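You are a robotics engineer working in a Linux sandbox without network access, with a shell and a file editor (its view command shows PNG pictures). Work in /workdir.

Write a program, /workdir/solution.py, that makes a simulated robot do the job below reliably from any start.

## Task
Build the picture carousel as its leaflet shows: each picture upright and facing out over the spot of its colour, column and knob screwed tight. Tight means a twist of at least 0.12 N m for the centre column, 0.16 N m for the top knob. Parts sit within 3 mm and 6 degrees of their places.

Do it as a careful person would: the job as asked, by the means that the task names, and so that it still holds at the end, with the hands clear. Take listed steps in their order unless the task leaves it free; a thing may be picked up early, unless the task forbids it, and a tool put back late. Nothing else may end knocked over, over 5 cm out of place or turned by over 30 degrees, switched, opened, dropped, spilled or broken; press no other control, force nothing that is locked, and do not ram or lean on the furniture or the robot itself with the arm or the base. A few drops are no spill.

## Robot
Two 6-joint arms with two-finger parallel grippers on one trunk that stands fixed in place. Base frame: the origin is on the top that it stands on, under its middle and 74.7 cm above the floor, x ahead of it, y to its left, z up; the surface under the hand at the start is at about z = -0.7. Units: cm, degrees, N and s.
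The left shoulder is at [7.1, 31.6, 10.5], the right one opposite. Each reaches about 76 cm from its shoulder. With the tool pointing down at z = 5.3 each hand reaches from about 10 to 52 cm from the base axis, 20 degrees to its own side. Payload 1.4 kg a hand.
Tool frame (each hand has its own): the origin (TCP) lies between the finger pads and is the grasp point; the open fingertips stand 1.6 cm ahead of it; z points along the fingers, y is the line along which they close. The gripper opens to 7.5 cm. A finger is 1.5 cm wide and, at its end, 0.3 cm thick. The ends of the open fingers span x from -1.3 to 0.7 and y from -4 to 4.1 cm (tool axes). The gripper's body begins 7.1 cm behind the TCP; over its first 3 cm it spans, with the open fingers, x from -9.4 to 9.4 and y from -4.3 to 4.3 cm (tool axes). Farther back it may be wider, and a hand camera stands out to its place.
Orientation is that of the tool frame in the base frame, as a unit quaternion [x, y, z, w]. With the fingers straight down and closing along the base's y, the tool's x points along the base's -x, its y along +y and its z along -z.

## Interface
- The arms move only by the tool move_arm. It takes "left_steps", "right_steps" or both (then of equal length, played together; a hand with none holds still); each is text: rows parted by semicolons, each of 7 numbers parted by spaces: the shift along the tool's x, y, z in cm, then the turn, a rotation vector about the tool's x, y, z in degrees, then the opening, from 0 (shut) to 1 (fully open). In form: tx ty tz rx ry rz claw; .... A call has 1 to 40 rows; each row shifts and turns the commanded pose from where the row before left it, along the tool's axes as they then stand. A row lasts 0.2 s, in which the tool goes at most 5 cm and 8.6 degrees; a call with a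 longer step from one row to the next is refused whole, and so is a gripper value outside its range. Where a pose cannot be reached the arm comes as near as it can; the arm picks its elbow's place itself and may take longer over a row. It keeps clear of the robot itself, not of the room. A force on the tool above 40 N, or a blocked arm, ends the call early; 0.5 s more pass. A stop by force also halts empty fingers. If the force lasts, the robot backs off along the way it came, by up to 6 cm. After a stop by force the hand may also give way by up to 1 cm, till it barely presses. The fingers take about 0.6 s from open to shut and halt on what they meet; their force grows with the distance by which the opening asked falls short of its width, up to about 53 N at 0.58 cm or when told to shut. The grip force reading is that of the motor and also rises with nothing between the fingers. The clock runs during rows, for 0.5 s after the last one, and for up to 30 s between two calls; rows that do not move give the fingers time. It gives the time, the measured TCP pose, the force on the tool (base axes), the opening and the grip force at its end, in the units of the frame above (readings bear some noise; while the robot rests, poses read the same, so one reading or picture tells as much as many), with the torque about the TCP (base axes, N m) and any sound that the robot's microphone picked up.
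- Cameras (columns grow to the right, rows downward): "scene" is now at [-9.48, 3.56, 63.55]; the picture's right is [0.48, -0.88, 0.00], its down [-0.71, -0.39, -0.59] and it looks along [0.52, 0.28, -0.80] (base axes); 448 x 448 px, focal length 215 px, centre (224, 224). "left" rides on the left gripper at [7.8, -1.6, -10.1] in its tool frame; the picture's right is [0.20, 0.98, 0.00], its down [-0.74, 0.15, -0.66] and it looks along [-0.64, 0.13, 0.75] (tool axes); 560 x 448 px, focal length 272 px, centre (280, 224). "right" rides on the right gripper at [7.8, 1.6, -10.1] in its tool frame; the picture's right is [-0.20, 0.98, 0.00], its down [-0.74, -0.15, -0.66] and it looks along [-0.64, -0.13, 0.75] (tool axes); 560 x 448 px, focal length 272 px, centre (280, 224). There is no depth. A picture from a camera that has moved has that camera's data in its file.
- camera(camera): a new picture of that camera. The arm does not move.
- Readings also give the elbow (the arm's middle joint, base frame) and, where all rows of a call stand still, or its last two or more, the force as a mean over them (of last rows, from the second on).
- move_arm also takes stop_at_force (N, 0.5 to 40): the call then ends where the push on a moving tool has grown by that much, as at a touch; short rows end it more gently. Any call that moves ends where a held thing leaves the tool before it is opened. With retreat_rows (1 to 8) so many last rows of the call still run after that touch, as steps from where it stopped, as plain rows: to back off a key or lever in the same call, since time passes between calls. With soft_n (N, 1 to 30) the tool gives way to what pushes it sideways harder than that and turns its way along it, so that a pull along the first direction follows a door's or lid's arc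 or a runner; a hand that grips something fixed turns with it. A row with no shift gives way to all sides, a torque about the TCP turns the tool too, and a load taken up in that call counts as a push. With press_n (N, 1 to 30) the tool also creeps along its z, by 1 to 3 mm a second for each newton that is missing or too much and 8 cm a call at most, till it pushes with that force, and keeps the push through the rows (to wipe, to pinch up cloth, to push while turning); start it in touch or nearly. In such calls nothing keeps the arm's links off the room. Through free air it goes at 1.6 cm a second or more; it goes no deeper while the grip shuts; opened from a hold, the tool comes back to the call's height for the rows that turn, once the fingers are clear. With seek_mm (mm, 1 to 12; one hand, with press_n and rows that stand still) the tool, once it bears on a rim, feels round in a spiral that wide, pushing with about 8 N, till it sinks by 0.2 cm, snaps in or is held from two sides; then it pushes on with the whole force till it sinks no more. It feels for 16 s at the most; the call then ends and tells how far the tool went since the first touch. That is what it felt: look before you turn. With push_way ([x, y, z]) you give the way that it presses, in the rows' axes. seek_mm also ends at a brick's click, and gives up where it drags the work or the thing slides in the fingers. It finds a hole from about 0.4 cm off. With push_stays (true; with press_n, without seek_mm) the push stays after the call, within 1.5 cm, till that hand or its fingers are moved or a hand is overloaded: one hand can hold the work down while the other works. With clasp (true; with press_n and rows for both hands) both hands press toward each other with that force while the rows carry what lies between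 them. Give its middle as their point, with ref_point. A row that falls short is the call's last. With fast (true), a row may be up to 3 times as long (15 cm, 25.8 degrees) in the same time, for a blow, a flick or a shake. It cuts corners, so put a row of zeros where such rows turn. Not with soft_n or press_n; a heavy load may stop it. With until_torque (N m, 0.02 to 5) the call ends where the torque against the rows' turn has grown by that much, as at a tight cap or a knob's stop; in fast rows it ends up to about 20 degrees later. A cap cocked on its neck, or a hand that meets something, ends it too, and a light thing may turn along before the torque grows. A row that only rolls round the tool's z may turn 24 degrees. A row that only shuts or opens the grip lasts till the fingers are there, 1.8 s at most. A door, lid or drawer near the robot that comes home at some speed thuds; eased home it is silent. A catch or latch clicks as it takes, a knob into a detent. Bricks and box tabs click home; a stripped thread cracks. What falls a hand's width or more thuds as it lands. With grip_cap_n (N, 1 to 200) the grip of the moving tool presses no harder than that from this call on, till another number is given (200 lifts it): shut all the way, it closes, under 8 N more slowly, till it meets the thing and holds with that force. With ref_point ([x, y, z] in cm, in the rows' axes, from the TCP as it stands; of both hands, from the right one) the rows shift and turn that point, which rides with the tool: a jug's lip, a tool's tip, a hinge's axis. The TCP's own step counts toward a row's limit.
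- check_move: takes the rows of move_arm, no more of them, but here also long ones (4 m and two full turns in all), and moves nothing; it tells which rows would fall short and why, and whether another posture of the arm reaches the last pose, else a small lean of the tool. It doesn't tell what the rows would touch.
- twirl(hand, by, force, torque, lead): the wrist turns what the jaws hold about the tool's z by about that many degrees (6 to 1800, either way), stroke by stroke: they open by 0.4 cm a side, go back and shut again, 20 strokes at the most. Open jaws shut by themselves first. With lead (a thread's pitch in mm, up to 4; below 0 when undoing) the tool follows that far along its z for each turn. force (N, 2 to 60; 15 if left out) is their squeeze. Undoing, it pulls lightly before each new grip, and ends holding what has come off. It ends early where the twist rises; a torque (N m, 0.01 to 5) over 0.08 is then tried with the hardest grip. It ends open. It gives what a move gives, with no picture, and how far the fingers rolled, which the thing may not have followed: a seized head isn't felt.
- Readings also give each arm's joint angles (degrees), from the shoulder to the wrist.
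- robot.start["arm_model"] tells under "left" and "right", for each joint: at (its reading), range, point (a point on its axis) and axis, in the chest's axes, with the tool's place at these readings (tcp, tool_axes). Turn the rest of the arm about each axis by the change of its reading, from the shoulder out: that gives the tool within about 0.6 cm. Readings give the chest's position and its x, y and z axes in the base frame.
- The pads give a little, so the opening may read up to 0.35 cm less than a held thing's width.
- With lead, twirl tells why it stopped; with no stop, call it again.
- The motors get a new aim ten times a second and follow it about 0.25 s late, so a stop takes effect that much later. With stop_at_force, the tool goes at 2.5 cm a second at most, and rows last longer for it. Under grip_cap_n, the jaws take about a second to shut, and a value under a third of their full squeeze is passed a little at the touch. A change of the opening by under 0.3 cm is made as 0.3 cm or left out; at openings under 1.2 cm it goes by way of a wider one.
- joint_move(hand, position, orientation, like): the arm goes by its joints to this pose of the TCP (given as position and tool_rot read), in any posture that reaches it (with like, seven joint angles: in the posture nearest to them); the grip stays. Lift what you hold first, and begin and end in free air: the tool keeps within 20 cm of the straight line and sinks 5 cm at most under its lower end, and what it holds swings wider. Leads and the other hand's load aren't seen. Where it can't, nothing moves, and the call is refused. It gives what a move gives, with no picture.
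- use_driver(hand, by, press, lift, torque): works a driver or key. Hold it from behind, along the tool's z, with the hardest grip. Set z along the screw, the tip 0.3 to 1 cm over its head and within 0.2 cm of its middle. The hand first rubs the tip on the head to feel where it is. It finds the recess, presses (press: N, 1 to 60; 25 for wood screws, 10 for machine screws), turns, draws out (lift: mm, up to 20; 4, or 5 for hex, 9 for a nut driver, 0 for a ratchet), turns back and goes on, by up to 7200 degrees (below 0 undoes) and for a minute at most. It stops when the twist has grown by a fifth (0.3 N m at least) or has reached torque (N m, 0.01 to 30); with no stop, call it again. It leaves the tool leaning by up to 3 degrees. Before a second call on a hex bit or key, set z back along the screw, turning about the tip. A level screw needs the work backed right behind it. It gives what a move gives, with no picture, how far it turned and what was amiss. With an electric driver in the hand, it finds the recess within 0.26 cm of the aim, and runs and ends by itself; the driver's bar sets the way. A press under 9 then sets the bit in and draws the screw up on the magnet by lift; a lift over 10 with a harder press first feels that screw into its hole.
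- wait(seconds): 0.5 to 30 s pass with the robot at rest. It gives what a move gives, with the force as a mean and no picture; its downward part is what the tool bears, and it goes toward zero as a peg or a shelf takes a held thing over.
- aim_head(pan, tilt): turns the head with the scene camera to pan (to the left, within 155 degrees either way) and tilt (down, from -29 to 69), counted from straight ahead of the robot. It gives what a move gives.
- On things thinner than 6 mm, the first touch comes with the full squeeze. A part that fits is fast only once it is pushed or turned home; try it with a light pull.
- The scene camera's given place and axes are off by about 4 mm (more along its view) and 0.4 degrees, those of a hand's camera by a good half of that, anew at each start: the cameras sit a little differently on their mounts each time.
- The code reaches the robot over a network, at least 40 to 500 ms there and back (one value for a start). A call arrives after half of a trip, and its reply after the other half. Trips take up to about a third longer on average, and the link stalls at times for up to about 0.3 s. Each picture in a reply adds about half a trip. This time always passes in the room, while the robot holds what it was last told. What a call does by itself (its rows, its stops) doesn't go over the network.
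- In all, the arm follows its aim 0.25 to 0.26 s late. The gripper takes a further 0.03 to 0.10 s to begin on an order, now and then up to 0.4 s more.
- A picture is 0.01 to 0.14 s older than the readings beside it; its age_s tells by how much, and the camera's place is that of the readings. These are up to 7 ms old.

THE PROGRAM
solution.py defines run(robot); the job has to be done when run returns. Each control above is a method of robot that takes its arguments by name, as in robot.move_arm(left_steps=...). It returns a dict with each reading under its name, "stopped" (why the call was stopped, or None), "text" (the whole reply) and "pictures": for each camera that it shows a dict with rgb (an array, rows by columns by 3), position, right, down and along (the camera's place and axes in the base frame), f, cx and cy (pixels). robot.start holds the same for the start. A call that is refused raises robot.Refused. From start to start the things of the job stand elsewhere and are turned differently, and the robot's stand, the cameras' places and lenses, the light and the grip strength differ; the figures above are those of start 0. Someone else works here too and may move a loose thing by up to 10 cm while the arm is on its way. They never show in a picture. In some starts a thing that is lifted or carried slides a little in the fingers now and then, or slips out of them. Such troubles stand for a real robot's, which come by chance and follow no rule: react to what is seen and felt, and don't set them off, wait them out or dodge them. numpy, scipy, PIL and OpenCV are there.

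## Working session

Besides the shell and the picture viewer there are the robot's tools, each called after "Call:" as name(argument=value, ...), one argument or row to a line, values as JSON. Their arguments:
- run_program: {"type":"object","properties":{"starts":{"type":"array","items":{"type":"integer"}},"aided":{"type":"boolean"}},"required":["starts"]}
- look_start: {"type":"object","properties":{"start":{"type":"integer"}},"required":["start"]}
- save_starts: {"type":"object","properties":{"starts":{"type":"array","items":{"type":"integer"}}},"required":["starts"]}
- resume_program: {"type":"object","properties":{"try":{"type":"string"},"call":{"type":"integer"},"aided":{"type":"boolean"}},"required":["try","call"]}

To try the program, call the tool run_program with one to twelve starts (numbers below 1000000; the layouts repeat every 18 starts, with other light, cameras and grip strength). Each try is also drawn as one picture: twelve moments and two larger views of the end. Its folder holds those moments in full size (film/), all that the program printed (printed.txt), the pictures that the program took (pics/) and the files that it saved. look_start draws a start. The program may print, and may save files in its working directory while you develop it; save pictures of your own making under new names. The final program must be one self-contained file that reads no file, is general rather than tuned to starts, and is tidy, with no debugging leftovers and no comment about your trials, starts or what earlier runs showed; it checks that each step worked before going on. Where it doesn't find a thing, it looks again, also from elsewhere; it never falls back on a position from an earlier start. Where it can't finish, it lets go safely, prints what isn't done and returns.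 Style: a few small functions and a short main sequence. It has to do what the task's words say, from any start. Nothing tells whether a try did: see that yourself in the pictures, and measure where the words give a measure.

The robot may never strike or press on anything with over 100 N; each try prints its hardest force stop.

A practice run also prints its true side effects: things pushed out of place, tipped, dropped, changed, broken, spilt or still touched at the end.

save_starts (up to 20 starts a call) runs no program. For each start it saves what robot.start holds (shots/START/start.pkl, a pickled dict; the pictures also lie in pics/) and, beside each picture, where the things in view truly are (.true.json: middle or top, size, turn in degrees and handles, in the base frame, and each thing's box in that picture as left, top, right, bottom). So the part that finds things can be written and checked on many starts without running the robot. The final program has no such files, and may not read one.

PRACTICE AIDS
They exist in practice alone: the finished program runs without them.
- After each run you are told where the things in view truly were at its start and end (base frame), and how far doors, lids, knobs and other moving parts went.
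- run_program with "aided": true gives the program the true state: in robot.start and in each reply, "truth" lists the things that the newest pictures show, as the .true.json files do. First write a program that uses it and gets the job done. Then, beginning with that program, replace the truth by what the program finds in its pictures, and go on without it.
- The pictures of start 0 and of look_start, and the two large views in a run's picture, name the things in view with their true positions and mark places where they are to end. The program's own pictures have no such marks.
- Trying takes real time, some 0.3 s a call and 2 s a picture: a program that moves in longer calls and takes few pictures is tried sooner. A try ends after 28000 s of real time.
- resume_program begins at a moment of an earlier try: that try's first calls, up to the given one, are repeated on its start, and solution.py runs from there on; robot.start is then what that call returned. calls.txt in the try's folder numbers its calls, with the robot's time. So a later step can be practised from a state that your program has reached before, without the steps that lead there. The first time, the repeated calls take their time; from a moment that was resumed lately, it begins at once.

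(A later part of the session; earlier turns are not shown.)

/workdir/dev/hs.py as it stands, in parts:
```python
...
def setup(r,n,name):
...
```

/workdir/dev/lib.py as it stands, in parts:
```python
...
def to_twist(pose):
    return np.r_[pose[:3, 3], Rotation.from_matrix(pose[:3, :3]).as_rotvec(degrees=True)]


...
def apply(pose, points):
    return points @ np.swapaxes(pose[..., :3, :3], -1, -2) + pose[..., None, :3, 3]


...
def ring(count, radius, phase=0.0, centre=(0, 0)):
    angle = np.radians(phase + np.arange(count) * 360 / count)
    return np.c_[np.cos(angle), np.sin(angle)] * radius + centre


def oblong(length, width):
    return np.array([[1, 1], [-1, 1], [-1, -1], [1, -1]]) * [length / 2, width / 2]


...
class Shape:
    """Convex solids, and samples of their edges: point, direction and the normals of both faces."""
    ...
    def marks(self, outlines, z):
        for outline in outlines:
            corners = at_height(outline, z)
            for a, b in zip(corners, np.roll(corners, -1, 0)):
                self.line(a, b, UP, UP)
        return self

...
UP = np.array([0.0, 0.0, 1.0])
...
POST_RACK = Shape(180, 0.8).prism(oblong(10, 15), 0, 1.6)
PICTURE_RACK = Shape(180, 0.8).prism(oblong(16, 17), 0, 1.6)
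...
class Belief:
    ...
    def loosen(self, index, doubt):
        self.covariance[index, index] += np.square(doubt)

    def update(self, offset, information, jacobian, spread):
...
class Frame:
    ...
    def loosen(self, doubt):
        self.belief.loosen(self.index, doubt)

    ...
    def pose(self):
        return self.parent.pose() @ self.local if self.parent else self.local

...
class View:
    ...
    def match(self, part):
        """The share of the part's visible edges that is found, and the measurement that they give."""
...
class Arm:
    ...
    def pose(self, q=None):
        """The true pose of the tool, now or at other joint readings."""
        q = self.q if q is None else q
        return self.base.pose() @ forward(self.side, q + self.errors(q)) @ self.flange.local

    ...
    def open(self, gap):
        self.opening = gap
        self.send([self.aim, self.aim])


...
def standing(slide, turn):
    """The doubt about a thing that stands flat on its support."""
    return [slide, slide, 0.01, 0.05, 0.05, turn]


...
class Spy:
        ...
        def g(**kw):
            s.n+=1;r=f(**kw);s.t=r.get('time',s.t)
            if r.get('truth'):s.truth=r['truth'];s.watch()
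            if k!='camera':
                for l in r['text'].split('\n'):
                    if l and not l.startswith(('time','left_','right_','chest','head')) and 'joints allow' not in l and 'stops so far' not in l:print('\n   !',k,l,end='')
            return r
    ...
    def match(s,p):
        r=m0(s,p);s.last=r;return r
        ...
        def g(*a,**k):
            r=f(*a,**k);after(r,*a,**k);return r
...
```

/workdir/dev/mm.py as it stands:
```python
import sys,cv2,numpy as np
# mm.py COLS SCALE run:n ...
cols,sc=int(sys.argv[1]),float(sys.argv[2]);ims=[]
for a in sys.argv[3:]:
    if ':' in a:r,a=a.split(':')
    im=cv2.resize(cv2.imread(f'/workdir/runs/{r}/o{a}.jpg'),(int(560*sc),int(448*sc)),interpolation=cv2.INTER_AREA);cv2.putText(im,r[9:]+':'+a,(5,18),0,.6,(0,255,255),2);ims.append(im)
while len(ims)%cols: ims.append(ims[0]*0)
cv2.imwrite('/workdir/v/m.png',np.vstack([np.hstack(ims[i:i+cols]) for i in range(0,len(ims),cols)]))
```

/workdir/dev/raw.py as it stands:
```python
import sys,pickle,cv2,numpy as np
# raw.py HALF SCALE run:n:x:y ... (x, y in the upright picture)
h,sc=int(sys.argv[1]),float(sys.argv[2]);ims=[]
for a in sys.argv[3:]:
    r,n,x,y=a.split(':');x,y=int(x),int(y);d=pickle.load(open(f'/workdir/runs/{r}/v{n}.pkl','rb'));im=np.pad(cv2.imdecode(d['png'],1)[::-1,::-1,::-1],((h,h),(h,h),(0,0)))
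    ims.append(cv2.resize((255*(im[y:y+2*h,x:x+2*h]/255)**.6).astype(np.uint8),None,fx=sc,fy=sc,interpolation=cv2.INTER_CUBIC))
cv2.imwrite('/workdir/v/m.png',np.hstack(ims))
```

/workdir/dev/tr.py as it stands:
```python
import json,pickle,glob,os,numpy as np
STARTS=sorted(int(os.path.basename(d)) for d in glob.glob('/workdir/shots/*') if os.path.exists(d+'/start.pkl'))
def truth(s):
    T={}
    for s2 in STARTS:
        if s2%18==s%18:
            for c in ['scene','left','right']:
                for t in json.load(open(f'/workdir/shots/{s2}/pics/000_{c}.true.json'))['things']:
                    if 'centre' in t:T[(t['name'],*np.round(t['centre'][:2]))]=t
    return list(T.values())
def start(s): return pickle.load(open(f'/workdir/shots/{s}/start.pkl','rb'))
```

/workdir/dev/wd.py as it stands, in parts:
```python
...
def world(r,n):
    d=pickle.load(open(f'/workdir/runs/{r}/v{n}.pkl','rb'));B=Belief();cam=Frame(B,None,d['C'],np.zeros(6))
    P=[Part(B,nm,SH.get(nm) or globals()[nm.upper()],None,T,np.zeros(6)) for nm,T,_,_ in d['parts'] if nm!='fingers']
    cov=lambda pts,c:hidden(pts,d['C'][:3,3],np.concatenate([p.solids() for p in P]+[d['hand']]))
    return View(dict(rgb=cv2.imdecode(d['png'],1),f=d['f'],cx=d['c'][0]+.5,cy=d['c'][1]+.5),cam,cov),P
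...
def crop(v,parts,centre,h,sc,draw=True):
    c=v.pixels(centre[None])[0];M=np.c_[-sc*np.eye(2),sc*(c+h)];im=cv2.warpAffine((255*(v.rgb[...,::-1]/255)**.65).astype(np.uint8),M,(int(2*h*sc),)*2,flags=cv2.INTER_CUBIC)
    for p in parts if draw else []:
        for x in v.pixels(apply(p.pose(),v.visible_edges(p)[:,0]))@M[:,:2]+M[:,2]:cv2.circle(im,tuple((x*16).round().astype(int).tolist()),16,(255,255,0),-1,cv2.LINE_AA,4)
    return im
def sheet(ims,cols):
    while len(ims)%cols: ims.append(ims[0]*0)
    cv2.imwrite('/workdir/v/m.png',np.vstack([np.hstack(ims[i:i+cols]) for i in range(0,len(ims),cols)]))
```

View /workdir/v/m.png

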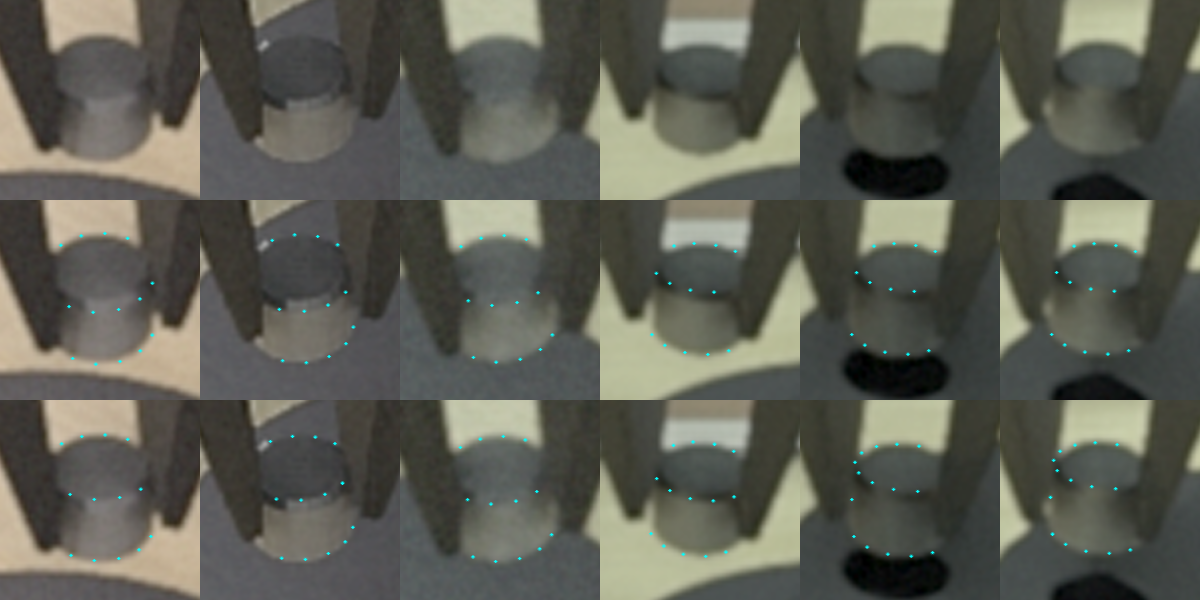

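```bash
cd /workdir/dev; python3 - <<'E'
from hs import *
ims=[]
for r,n in [('033_start108',121),('033_start108',134),('032_start48',178),('032_start7',136)]:
    try:v,p,g,P=setup(r,n,'picture')
    except Exception as e:print(e);continue
    c=apply(p.pose(),5.5*UP)[0]
    ims.append(crop(v,[p],c,100,3,False)[:,150:450]);ims.append(crop(v,[p],c,100,3)[:,150:450]);s0=v.match(p)[0]
    T=p.pose();G=g.pose();g.loosen([0.3,0,0.5,0.5,6,1]);s,m=v.match(p);p.belief.update(*m);print(n,round(s0,2),round(s,2),to_twist(inv(T)@p.pose()),to_twist(inv(G)@g.pose()))
sheet(ims[::2]+ims[1::2],4)
E
```

```text
121 0.78 0.76 [-0.03 -0.    0.06 -0.01 -0.12  0.05] [ 0.03 -0.   -0.06 -0.   -0.12 -0.05]
134 0.82 0.83 [ 0.03  0.   -0.23  0.05 -0.5   0.02] [ 0.09 -0.    0.22 -0.05 -0.5  -0.  ]
178 0.7 0.75 [-0.47 -0.09 -0.54 -0.77  4.7  -0.4 ] [-0.02  0.02  0.56 -1.04  4.66  0.07]
136 0.83 0.86 [ 0.09  0.02 -0.18 -0.19  0.63 -0.17] [-0.11 -0.    0.24 -0.03  0.67  0.09]
```

View /workdir/v/m.png

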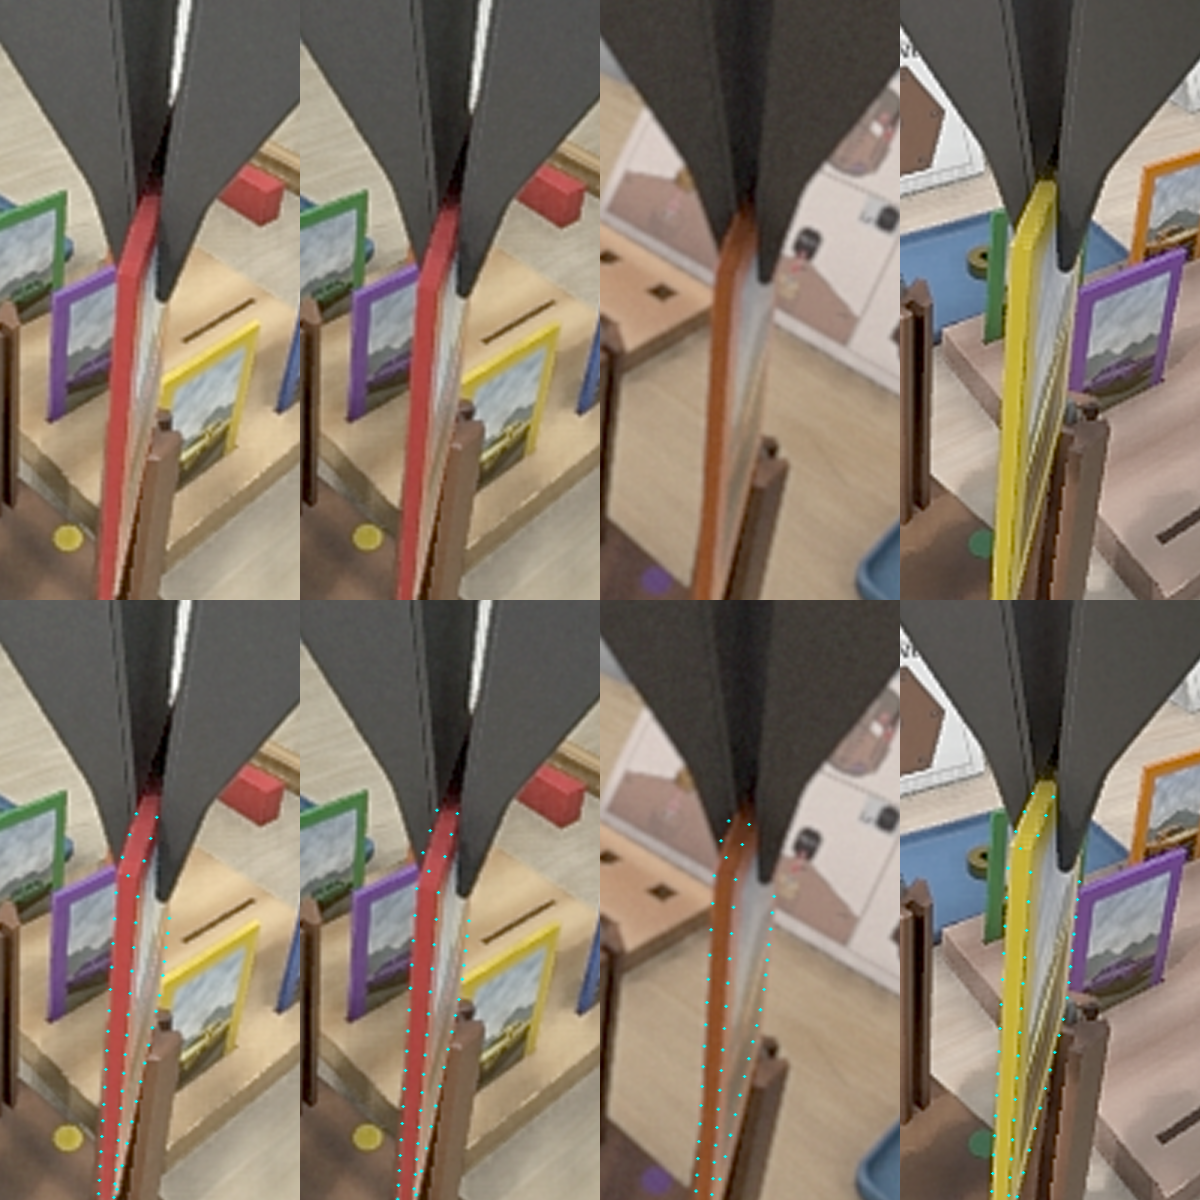

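```bash
cd /workdir; grep -n "column" runs/033_start112/out.txt | head -8 | cut -c1-300; grep -n -B3 -A1 "no clear way" runs/033_start112/out.txt | cut -c1-250; grep -hE '^  #[0-9]+ column 0' runs/033*/out.txt | awk '{print $3}' | sort | tr '\n' ' '; grep -n "post rack 0.22" runs/033_start111/out.txt | cut -c1-100; cat runs/033_start112/printed.txt | head -30 | cut -c1-200
```

```text
3:  #1 picture rack 0.63 , turntable 0.66 (-.0 -.0 -.4 -.3 .2 .0), roof 0.56 , post rack 0.66 (.0 -.0 -.4 .1 .1 -.0), foot 0.78 (-.0 .0 -.6 -.0 -.0 .1), tray 0.70 (.0 .0 .6 -.0 -.1 -.0), column 0.58 (-.3 -.3 7.0 .0 -.1 -14.2)
80:  #55 column 0.52 (-1.6 -2.3 .4 .0 -.0 42.3)
81:TAKE column t=312.1 call=166 left pitch 25 [-25, 16, 102, 35, 88, 5]
82:  #56 column 0.57 (.5 -.7 .4 -.1 -.7 3.0) m6.1 m1.3 m0.7
83:  #57 column 0.67 (5.6 -.6 -.3 .2 .2 -.9) m36.7 m1.5 m0.6
84:  #58 column 0.69 (-.2 -1.4 -.3 -.0 .2 6.4) m10.1 m1.2 m2.4 m0.7
85:  #59 column 0.71 (-.1 .2 -.0 .1 .1 1.8) m1.7 m1.2 m0.9 m0.9 m0.2
86:  #60 column 0.78  m0.3
26-  #21 foot 0.10 NO Trying again, since the foot is not where it was.
27-
28-  #22 picture rack 0.63 , turntable 0.65 (.1 .2 -.2 -.1 .1 -.1), roof 0.60 , post rack 0.66 (.1 .2 -.2 .0 .0 -.2), foot 0.80 (-3.3 -4.9 -.3 -.0 .0 -1.5), tray 0.70 (-.6 -.2 .7 -.0 -.0 -.4)
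29:  #23 foot 0.81 (.2 .0 -.2 -.3 -.1 -.0)Trying again, since there is no clear way for the left arm.
30-
--
60-  #44 foot 0.80 , glide 0.97  (-.01 .02 .05) ERR (-.02 -.07 -.03) z 1.25 tilt 0 0 DEV (-.01 .02 .05 -.13 -.35 -.00)
61-SAVE c128 call 128 t 250.4
62-
63:TAKE turntable t=250.4 call=128 left pitch 5 [-60, 5, 120, 48, 88, 5]Trying again, since there is no clear way for the left arm.
64-
0.50 0.52 0.52 0.55 0.56 0.56 0.57 0.63 0.63 0.63 0.65 0.65 0.66 0.67 0.67 0.67 0.68 0.68 0.68 0.69 0.69 0.69 0.70 0.70 0.71 0.71 0.71 0.71 0.71 0.71 0.72 0.72 0.73 0.73 0.73 0.73 0.73 0.73 0.73 0.74 0.74 0.74 0.74 0.74 0.74 0.74 0.74 0.75 0.75 0.75 0.75 0.75 0.76 0.76 0.76 0.77 0.78 0.78 0.85 0.86 159:  #106 post rack 0.22 NO Trying again, since the post rack is not where it was.
```

```bash
cd /workdir; sed -n '87,100p' runs/033_start112/out.txt | cut -c1-250; python3 dev/mm.py 3 0.75 033_start112:1 55 56 58 61 62 
```

```text
  #61 column 0.78 (.2 .1 -.3 .2 .3 .6) pad 6.0 (-.13 -.05) gap 1.86
  #62 column 0.50 (.7 .2 -.0 .5 -4.8 .0)
  #63 turntable 0.81 (-.4 -.8 -.2 -.6 .6 .1), column 0.39 (.4 .1 -.0 .2 -2.1 1.1)
  #64 turntable 0.84 , column 0.38  m4.3 m2.0 m0.3
  #65 turntable 0.82 , column 0.36  m0.6
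   hover (.26 .02 .94) (-1 -4 3) F -1 dip (-.33 .23 -1.13) (2 4 2) F -1 (-.00 -.34 -1.13) TOUCH
  #66 turntable 0.79 (.0 -.0 .8 .2 -.2 -.1), column 0.44 (-1.3 -.0 .6 -.3 7.6 -.1) m14.2 m2.8 m0.8
  #67 turntable 0.78 , column 0.40  m0.8
   hover (.28 -.01 .91) (-1 -4 -0) F 3 dip (.31 -.01 .76) (0 -1 -1) F 12 (.31 -.01 .76) (.29 .01 .75) (.32 -.02 .82) MOVED turntable (.1 .0 -.3) 0 tilt 0 (.39 .03 .75) (.31 .03 .76) (.42 .11 .73) (.33 -.03 .76) (.44 .10 .74) feel (.44 .10 .74) (-0 -2
  #68 turntable 0.81 , column 0.41  m3.3 m1.2 m1.4 m1.1 m2.2
  #69 turntable 0.79 , column 0.41  m1.7 m0.7
  #70 turntable 0.79 , column 0.40  m0.8
   hover (.28 -.02 1.03) (-1 -4 4) F 0 dip (.26 .02 .73) (0 -1 4) F 12 (.26 .02 .73) (.22 -.09 .75) (.26 -.01 .77) (.34 .02 .71) (.30 -.00 .71) (.40 .11 .69) (.30 -.05 .68) (.44 .11 .70) feel (.44 .11 .70) (-0 -2 -0) F 16
  #71 turntable 0.84 , column 0.42  m3.2 m1.4 m0.4 m0.5
```

View /workdir/v/m.png

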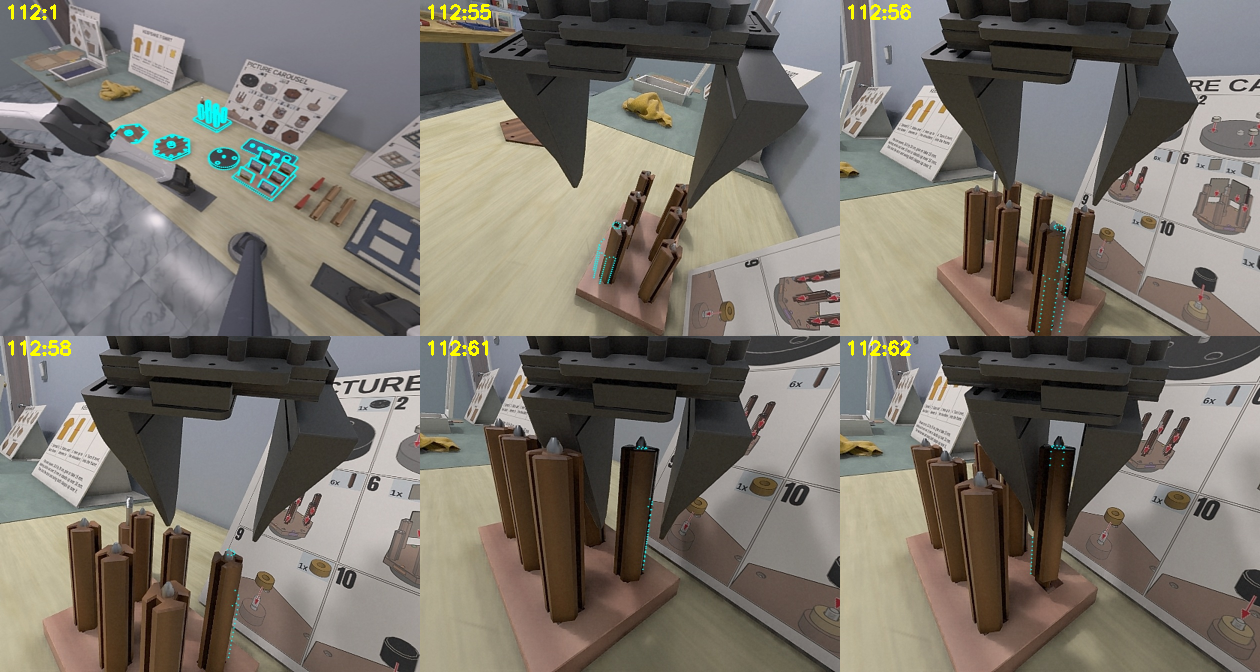

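```bash
cd /workdir; cat dev/sv3.py dev/sub.py dev/mk.sh; for p in glide turntable column post picture roof collar knob; do echo -n "$p: "; cat runs/03*/out.txt | awk -v p=$p '/^TAKE/{n=$2} n==p && match($0,/ gap [0-9.]+/){print substr($0,RSTART+5,RLENGTH-5)}' | sort -g | awk '{a[NR]=$1}END{print NR, a[1],a[2],a[3],a[int(NR/2)+1],a[NR-1],a[NR]}'; done; ls runs/033_start112 | grep -v -E '^[ov][0-9]'; ls runs/033_start112/pics | head -5
```

```text
from lib import *
from tr import *
import json
for d in sorted(glob.glob('/workdir/runs/025*'))[int(sys.argv[1])::2]:
    s=int(d.split('start')[1]);f=sorted(glob.glob(d+'/pics/*scene.png'));f=[x for x in f if 3<int(x[-13:-10])<14][0]
    p=dict(json.load(open(f[:-3]+'json')),rgb=cv2.imread(f)[...,::-1].copy())
    class R:
        start=start(s)
        def camera(s,camera):return dict(pictures=dict(scene=p))
    b=Bench(R());t0=time.time()
    for a in b.arms:a.q=np.array([-125,15,65,80,90,0.])
    v=b.overview();print(s,[(x.name[:4],b.spot(v,x),round(float(v.match(x)[0]),2),x.pose()[:2,3].round().astype(int).tolist()) for x in b.looks],round(time.time()-t0))
def sub(f,*pairs):
    f='/workdir/'+f;s=open(f).read()
    for a,b in zip(pairs[::2],pairs[1::2]):
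        assert a in s,a
        s=s.replace(a,b)
    open(f,'w').write(s)
cd /workdir/dev; cat ../src/[a-z]_*.py dbg0.py > lib.py
glide: 74 1.22 1.22 1.22 1.25 1.26 1.26
turntable: 24 2.69 2.69 2.69 2.7 2.72 2.72
column: 82 1.86 2.09 2.09 2.11 2.14 2.23
post: 110 1.8 1.8 1.8 1.85 1.87 1.87
picture: 64 0.19 0.19 0.19 0.22 0.23 0.23
roof: 7 2.51 2.51 2.51 2.52 2.53 2.9
collar: 5 1.91 1.93 1.94 1.94 1.94 1.95
knob: 5 2.5 2.5 2.5 2.5 2.55 2.55
c104.pkl
c128.pkl
c163.pkl
c78.pkl
cal.pkl
calls.txt
film
film.png
out.txt
pics
printed.txt
solution.py
000_left.json
000_left.png
000_right.json
000_right.png
000_scene.json
```

```bash
cd /workdir/dev; grep -E "post rack" ../runs/033_start111/out.txt | tail -5 | cut -c1-80; grep -E "picture rack" ../runs/032_start5/out.txt | tail -4 | cut -c1-80; python3 - <<'E'
from wd import *
POST_RACK.marks([ring(4,1.05,0,(x,y)) for x in(-2.4,2.4) for y in(-4.8,0,4.8)],1.6)
PICTURE_RACK.marks([oblong(.5,6)+(x,y) for x in(-6.2,0,6.2) for y in(-4.4,4.4)],1.6)
ims=[]
for r,nm in (('033_start111','post rack'),('033_start108','post rack'),('032_start5','picture rack')):
    n=[int(m[1]) for l in open(f'../runs/{r}/out.txt') if (m:=re.match(r'  #(\d+) '+nm+r' 0.[4-9].*, p[oi][a-z]* 0',l))][-3]
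    v,P=world(r,n);p=[p for p in P if p.name==nm][0];ims.append(crop(v,[p],apply(p.pose(),2*UP)[0],105,2.4))
sheet(ims,3)
E
```

```text
  #110 post rack 0.26 NO 
  #111 post rack 0.39 NO 
  #112 post rack 0.39 NO 
  #113 post rack 0.29 NO 
  #115 post rack 0.32 NO 
  #177 picture rack 0.54 , picture 0.73  pad 7.3 (.00 -.20) gap 0.21
  #189 picture rack 0.48 , picture 0.42  m1.7 m0.6
  #190 picture rack 0.52 , picture 0.41  m1.2
  #191 picture rack 0.51 , picture 0.38 NO  pad 7.1 (-.19 -.30) gap 0.21
```

View /workdir/v/m.png

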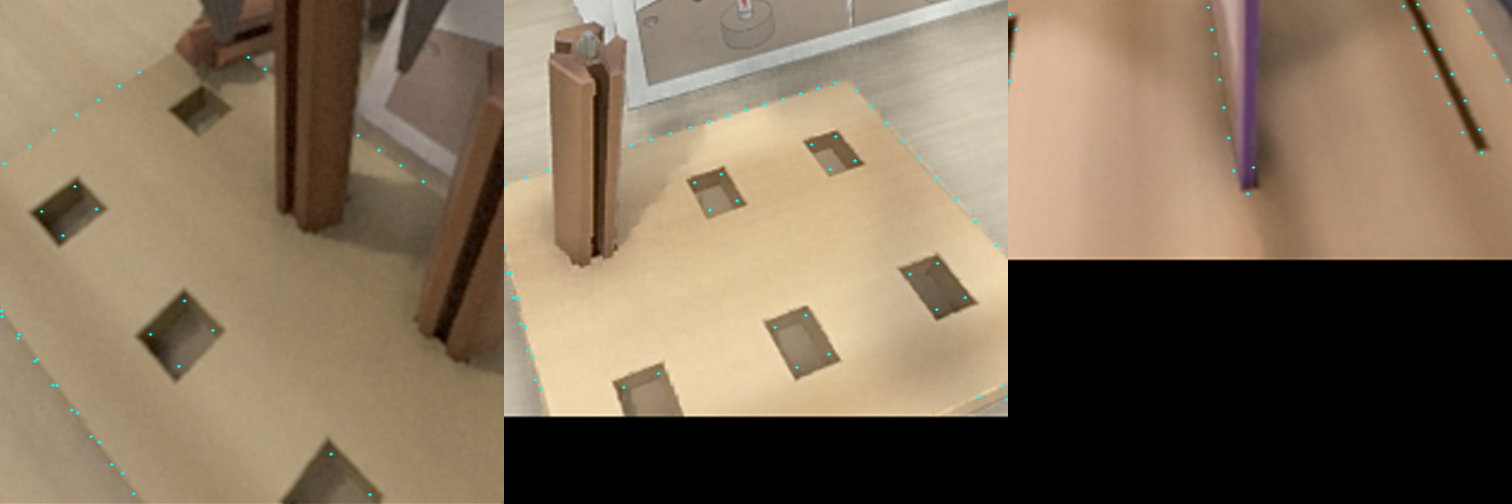

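```bash
cd /workdir; grep -E "TAKE (post|col)|post rack" runs/033_start111/out.txt | sed -E 's/^ *(#[0-9]+).*(post rack [0-9.]+)[^,]*(, post [0-9.]+)?.*/\1 \2\3/' | cut -c1-80 | tr '\n' ';'; python3 dev/raw.py 4 0.6 033_start111:65 67 68 73 75 76 81 89
```

```text
#1 post rack 0.58;#4 post rack 0.70;#5 post rack 0.61;#8 post rack 0.67;#13 post rack 0.63;#14 post rack 0.74;TAKE column t=281.2 call=169 left pitch 10 [-12, 37, 71, 70, 82, -74];TAKE post t=400.2 call=234 left pitch 10 [-1, 22, 85, 65, 96, 27];#64 post rack 0.57, post 0.73;#65 post rack 0.57, post 0.77;#66 post rack 0.57, post 0.70;TAKE post t=438.3 call=260 left pitch 10 [7, 22, 85, 64, 87, -24];#72 post rack 0.56, post 0.65;#73 post rack 0.55, post 0.65;#74 post rack 0.56, post 0.63;TAKE post t=474.3 call=286 left pitch 10 [-9, 23, 83, 64, 95, 20];#80 post rack 0.57, post 0.78;#81 post rack 0.59, post 0.81;#82 post rack 0.62, post 0.74;TAKE post t=509.5 call=311 left pitch 10 [-1, 34, 67, 70, 96, 27];#88 post rack 0.43, post 0.73;#89 post rack 0.48, post 0.77;#90 post rack 0.51, post 0.71;TAKE post t=553.5 call=339 left pitch 10 [7, 34, 67, 70, 87, -24];#96 post rack 0.41, post 0.68;#97 post rack 0.39, post 0.61;#98 post rack 0.41, post 0.63;#99 post rack 0.39, post 0.59;TAKE post t=615.0 call=377 left pitch 10 [-7, 35, 65, 71, 95, 21];#106 post rack 0.22;#107 post rack 0.45;#108 post rack 0.35;#109 post rack 0.32;#110 post rack 0.26;#111 post rack 0.39;#112 post rack 0.39;#113 post rack 0.29;#115 post rack 0.32;Traceback (most recent call last):
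  File "/workdir/dev/raw.py", line 5, in <module>
    r,n,x,y=a.split(':');x,y=int(x),int(y);d=pickle.load(open(f'/workdir/runs/{r}/v{n}.pkl','rb'));im=np.pad(cv2.imdecode(d['png'],1)[::-1,::-1,::-1],((h,h),(h,h),(0,0)))
    ^^^^^^^
ValueError: not enough values to unpack (expected 4, got 2)
```

View /workdir/v/m.png

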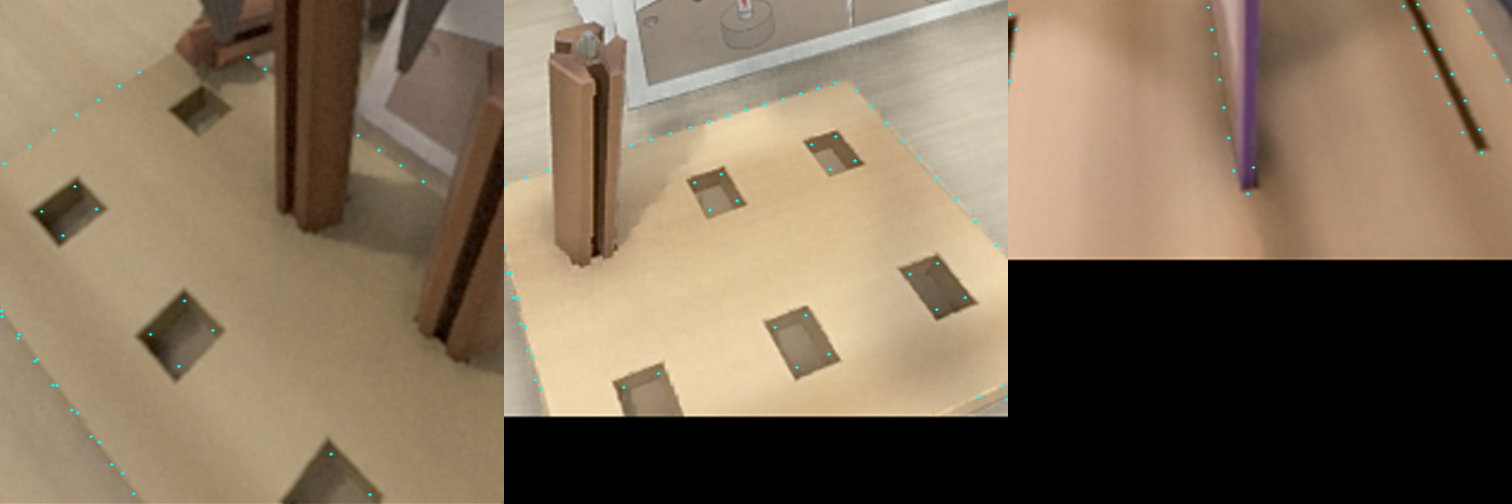

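```bash
cd /workdir; sed -n '/TAKE post t=474.3/,/#85/p' runs/033_start111/out.txt | cut -c1-200; python3 dev/mm.py 4 0.65 033_start111:80 82 83 88; sed -n '290,302p' runs/033_start111/calls.txt | cut -c1-420
```

```text
TAKE post t=474.3 call=286 left pitch 10 [-9, 23, 83, 64, 95, 20]
  #80 post rack 0.57 , post 0.78  m2.9 m0.2
  #81 post rack 0.59 , post 0.81  m0.5
  #82 post rack 0.62 , post 0.74  pad 8.83 (-.02 .09) gap 1.85
  #83 post 0.78 (-.1 -.0 .0 -.1 .7 1.3)
  #84 turntable 0.59 , post 0.80  ERR (.04 -.04 -.02) z 4.65 tilt 6 0
  #85 turntable 0.59 , post 0.80  ERR (.03 -.05 -.03) z 4.65 tilt 6 0 m1.2 m0.4
290 481.1 s move_arm
291 481.2 s camera
292 482.9 s move_arm
293 485.3 s move_arm
294 485.3 s camera
295 486.8 s move_arm
296 488.1 s move_arm
297 488.2 s camera
298 491.5 s move_arm
299 492.2 s joint_move
300 492.3 s camera
301 493.3 s camera
302 496.7 s move_arm
```

View /workdir/v/m.png

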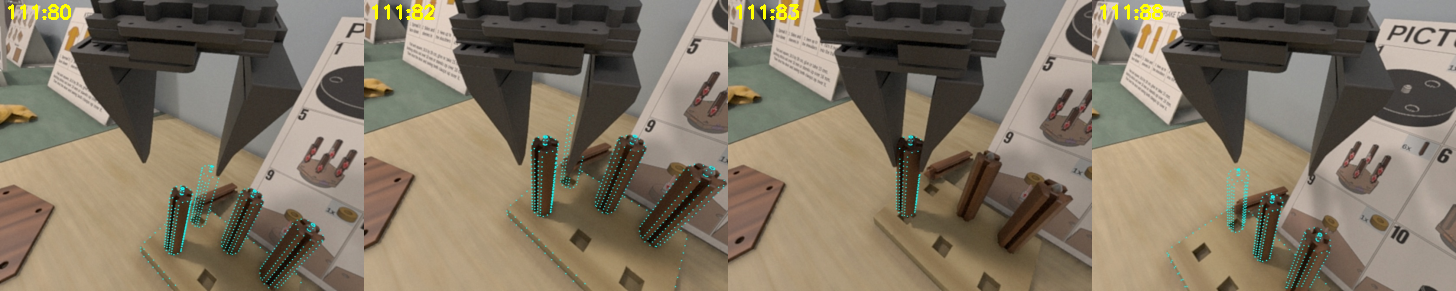

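```bash
cd /workdir; sed -n '/TAKE turntable/,/hover/p;/TAKE column t=281/,/hover/p' runs/033_start111/out.txt | cut -c1-200; python3 dev/mm.py 4 0.65 033_start111:14 44 46 47 52 53 56 64
```

```text
TAKE turntable t=228.9 call=135 left pitch 10 [-2, -2, 129, 44, 90, -7]
  #43 turntable 0.77  m2.3 m1.1 m0.9 m0.2
  #44 turntable 0.75  m0.7
  #45 turntable 0.68  pad 2.68 (-.11 .03) gap 2.7
  #46 turntable 0.71 
  #47 foot 0.71 , turntable 0.74 (.4 -.2 .0 -4.9 -8.1 .8) ERR (.01 -.03 .05) z 6.55 tilt 19 0
  #48 turntable 0.74  ERR (.09 -.01 .08) z 5.55 tilt 7 0
  #49 turntable 0.74  ERR (.09 -.01 .08) z 5.55 tilt 7 0 m4.6 m1.4 m1.2 m0.4
  #50 turntable 0.73  ERR (.12 -.08 -.05) z 3.75 tilt 2 0 m0.6
   hover (.17 -.19 .75) (-1 -2 0) F 0 dip (-.00 .02 -.58) (0 1 0) F 0 (-.00 .02 -.58) (-.00 .02 -.58) (-.00 .02 -.58) feel (-.00 .02 -.58) (0 1 0) F 0
TAKE column t=281.2 call=169 left pitch 10 [-12, 37, 71, 70, 82, -74]
  #53 column 0.56  m1.0 m0.9 m0.6
  #54 column 0.56  m0.4
  #55 column 0.52  pad 5.82 (.11 .08) gap 2.11
  #56 column 0.55 
  #57 turntable 0.80 , column 0.58 
  #58 turntable 0.79 , column 0.57  m4.0 m1.3 m0.4
  #59 turntable 0.79 , column 0.49  m0.2
   hover (.10 -.09 .69) (-1 -1 1) F 1 dip (-.07 -.07 -.05) (1 1 1) F 6 (.56 -.24 -.05) TOUCH
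```

View /workdir/v/m.png

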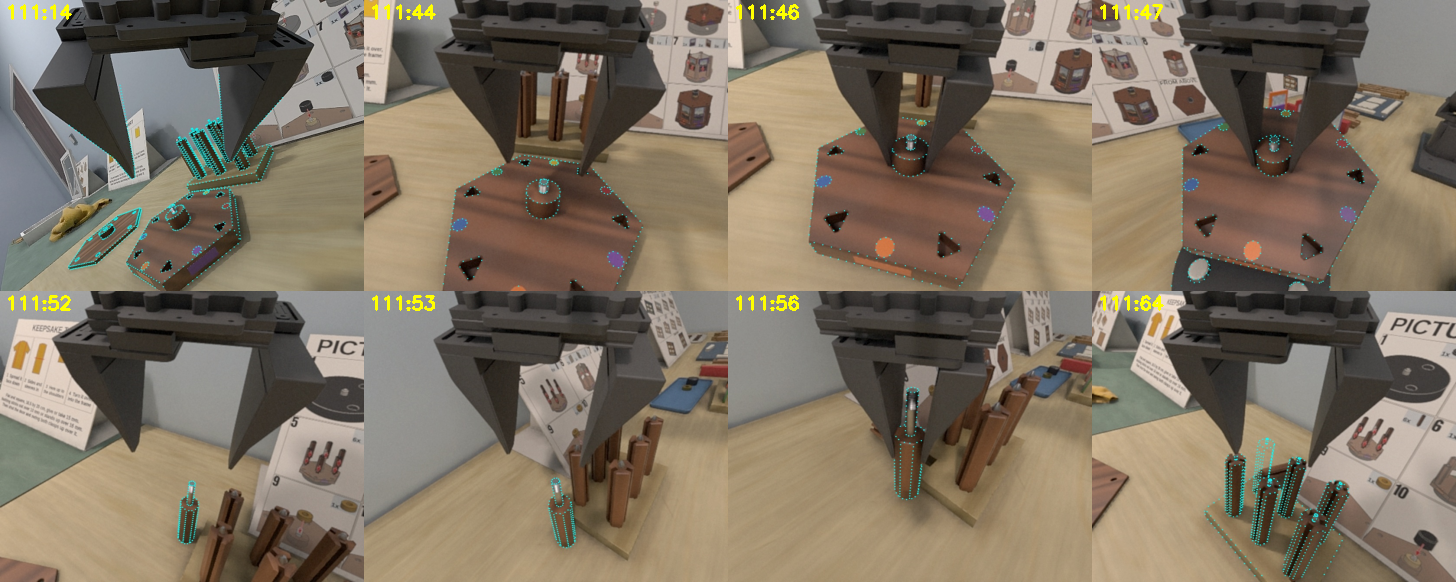

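```bash
cd /workdir/dev; python3 - <<'E'
from wd import *
for nm,mk,vals in (('post rack',lambda s:[oblong(s,s)+(x,y) for x in(-2.4,2.4) for y in(-4.8,0,4.8)],[1.4,1.5,1.6,1.7,1.8]),('picture rack',lambda s:[oblong(s,5.8)+(x,y) for x in(-6.2,0,6.2) for y in(-4.4,4.4)],[.3,.36,.42,.5])):
  for r in ('032_start5','032_start2','032_start3'):
    n=[int(m[1]) for l in open(f'../runs/{r}/out.txt') if (m:=re.match(r'  #(\d+) '+nm+r' 0.[4-9].*, p[oi][a-z]* 0',l))][-3]
    v,P=world(r,n);p=[p for p in P if p.name==nm][0];p.loosen(standing(.1,1));o=[v.match(p)[0]];sol=p.shape.solids
    for s in vals:
        p.shape=Shape(180,.5).marks(mk(s),1.6);p.shape.solids=sol;o.append(v.match(p)[0])
    print(nm,r,np.array(o))
E
```

```text
post rack 032_start5 [0.77 0.57 0.92 0.78 0.53 0.38]
post rack 032_start2 [0.88 0.64 0.95 0.85 0.55 0.49]
post rack 032_start3 [0.73 0.67 0.93 0.85 0.73 0.64]
picture rack 032_start5 [0.74 0.79 0.87 0.81 0.57]
picture rack 032_start2 [0.79 0.72 0.87 0.93 0.82]
picture rack 032_start3 [0.65 0.75 0.89 0.95 0.83]
```

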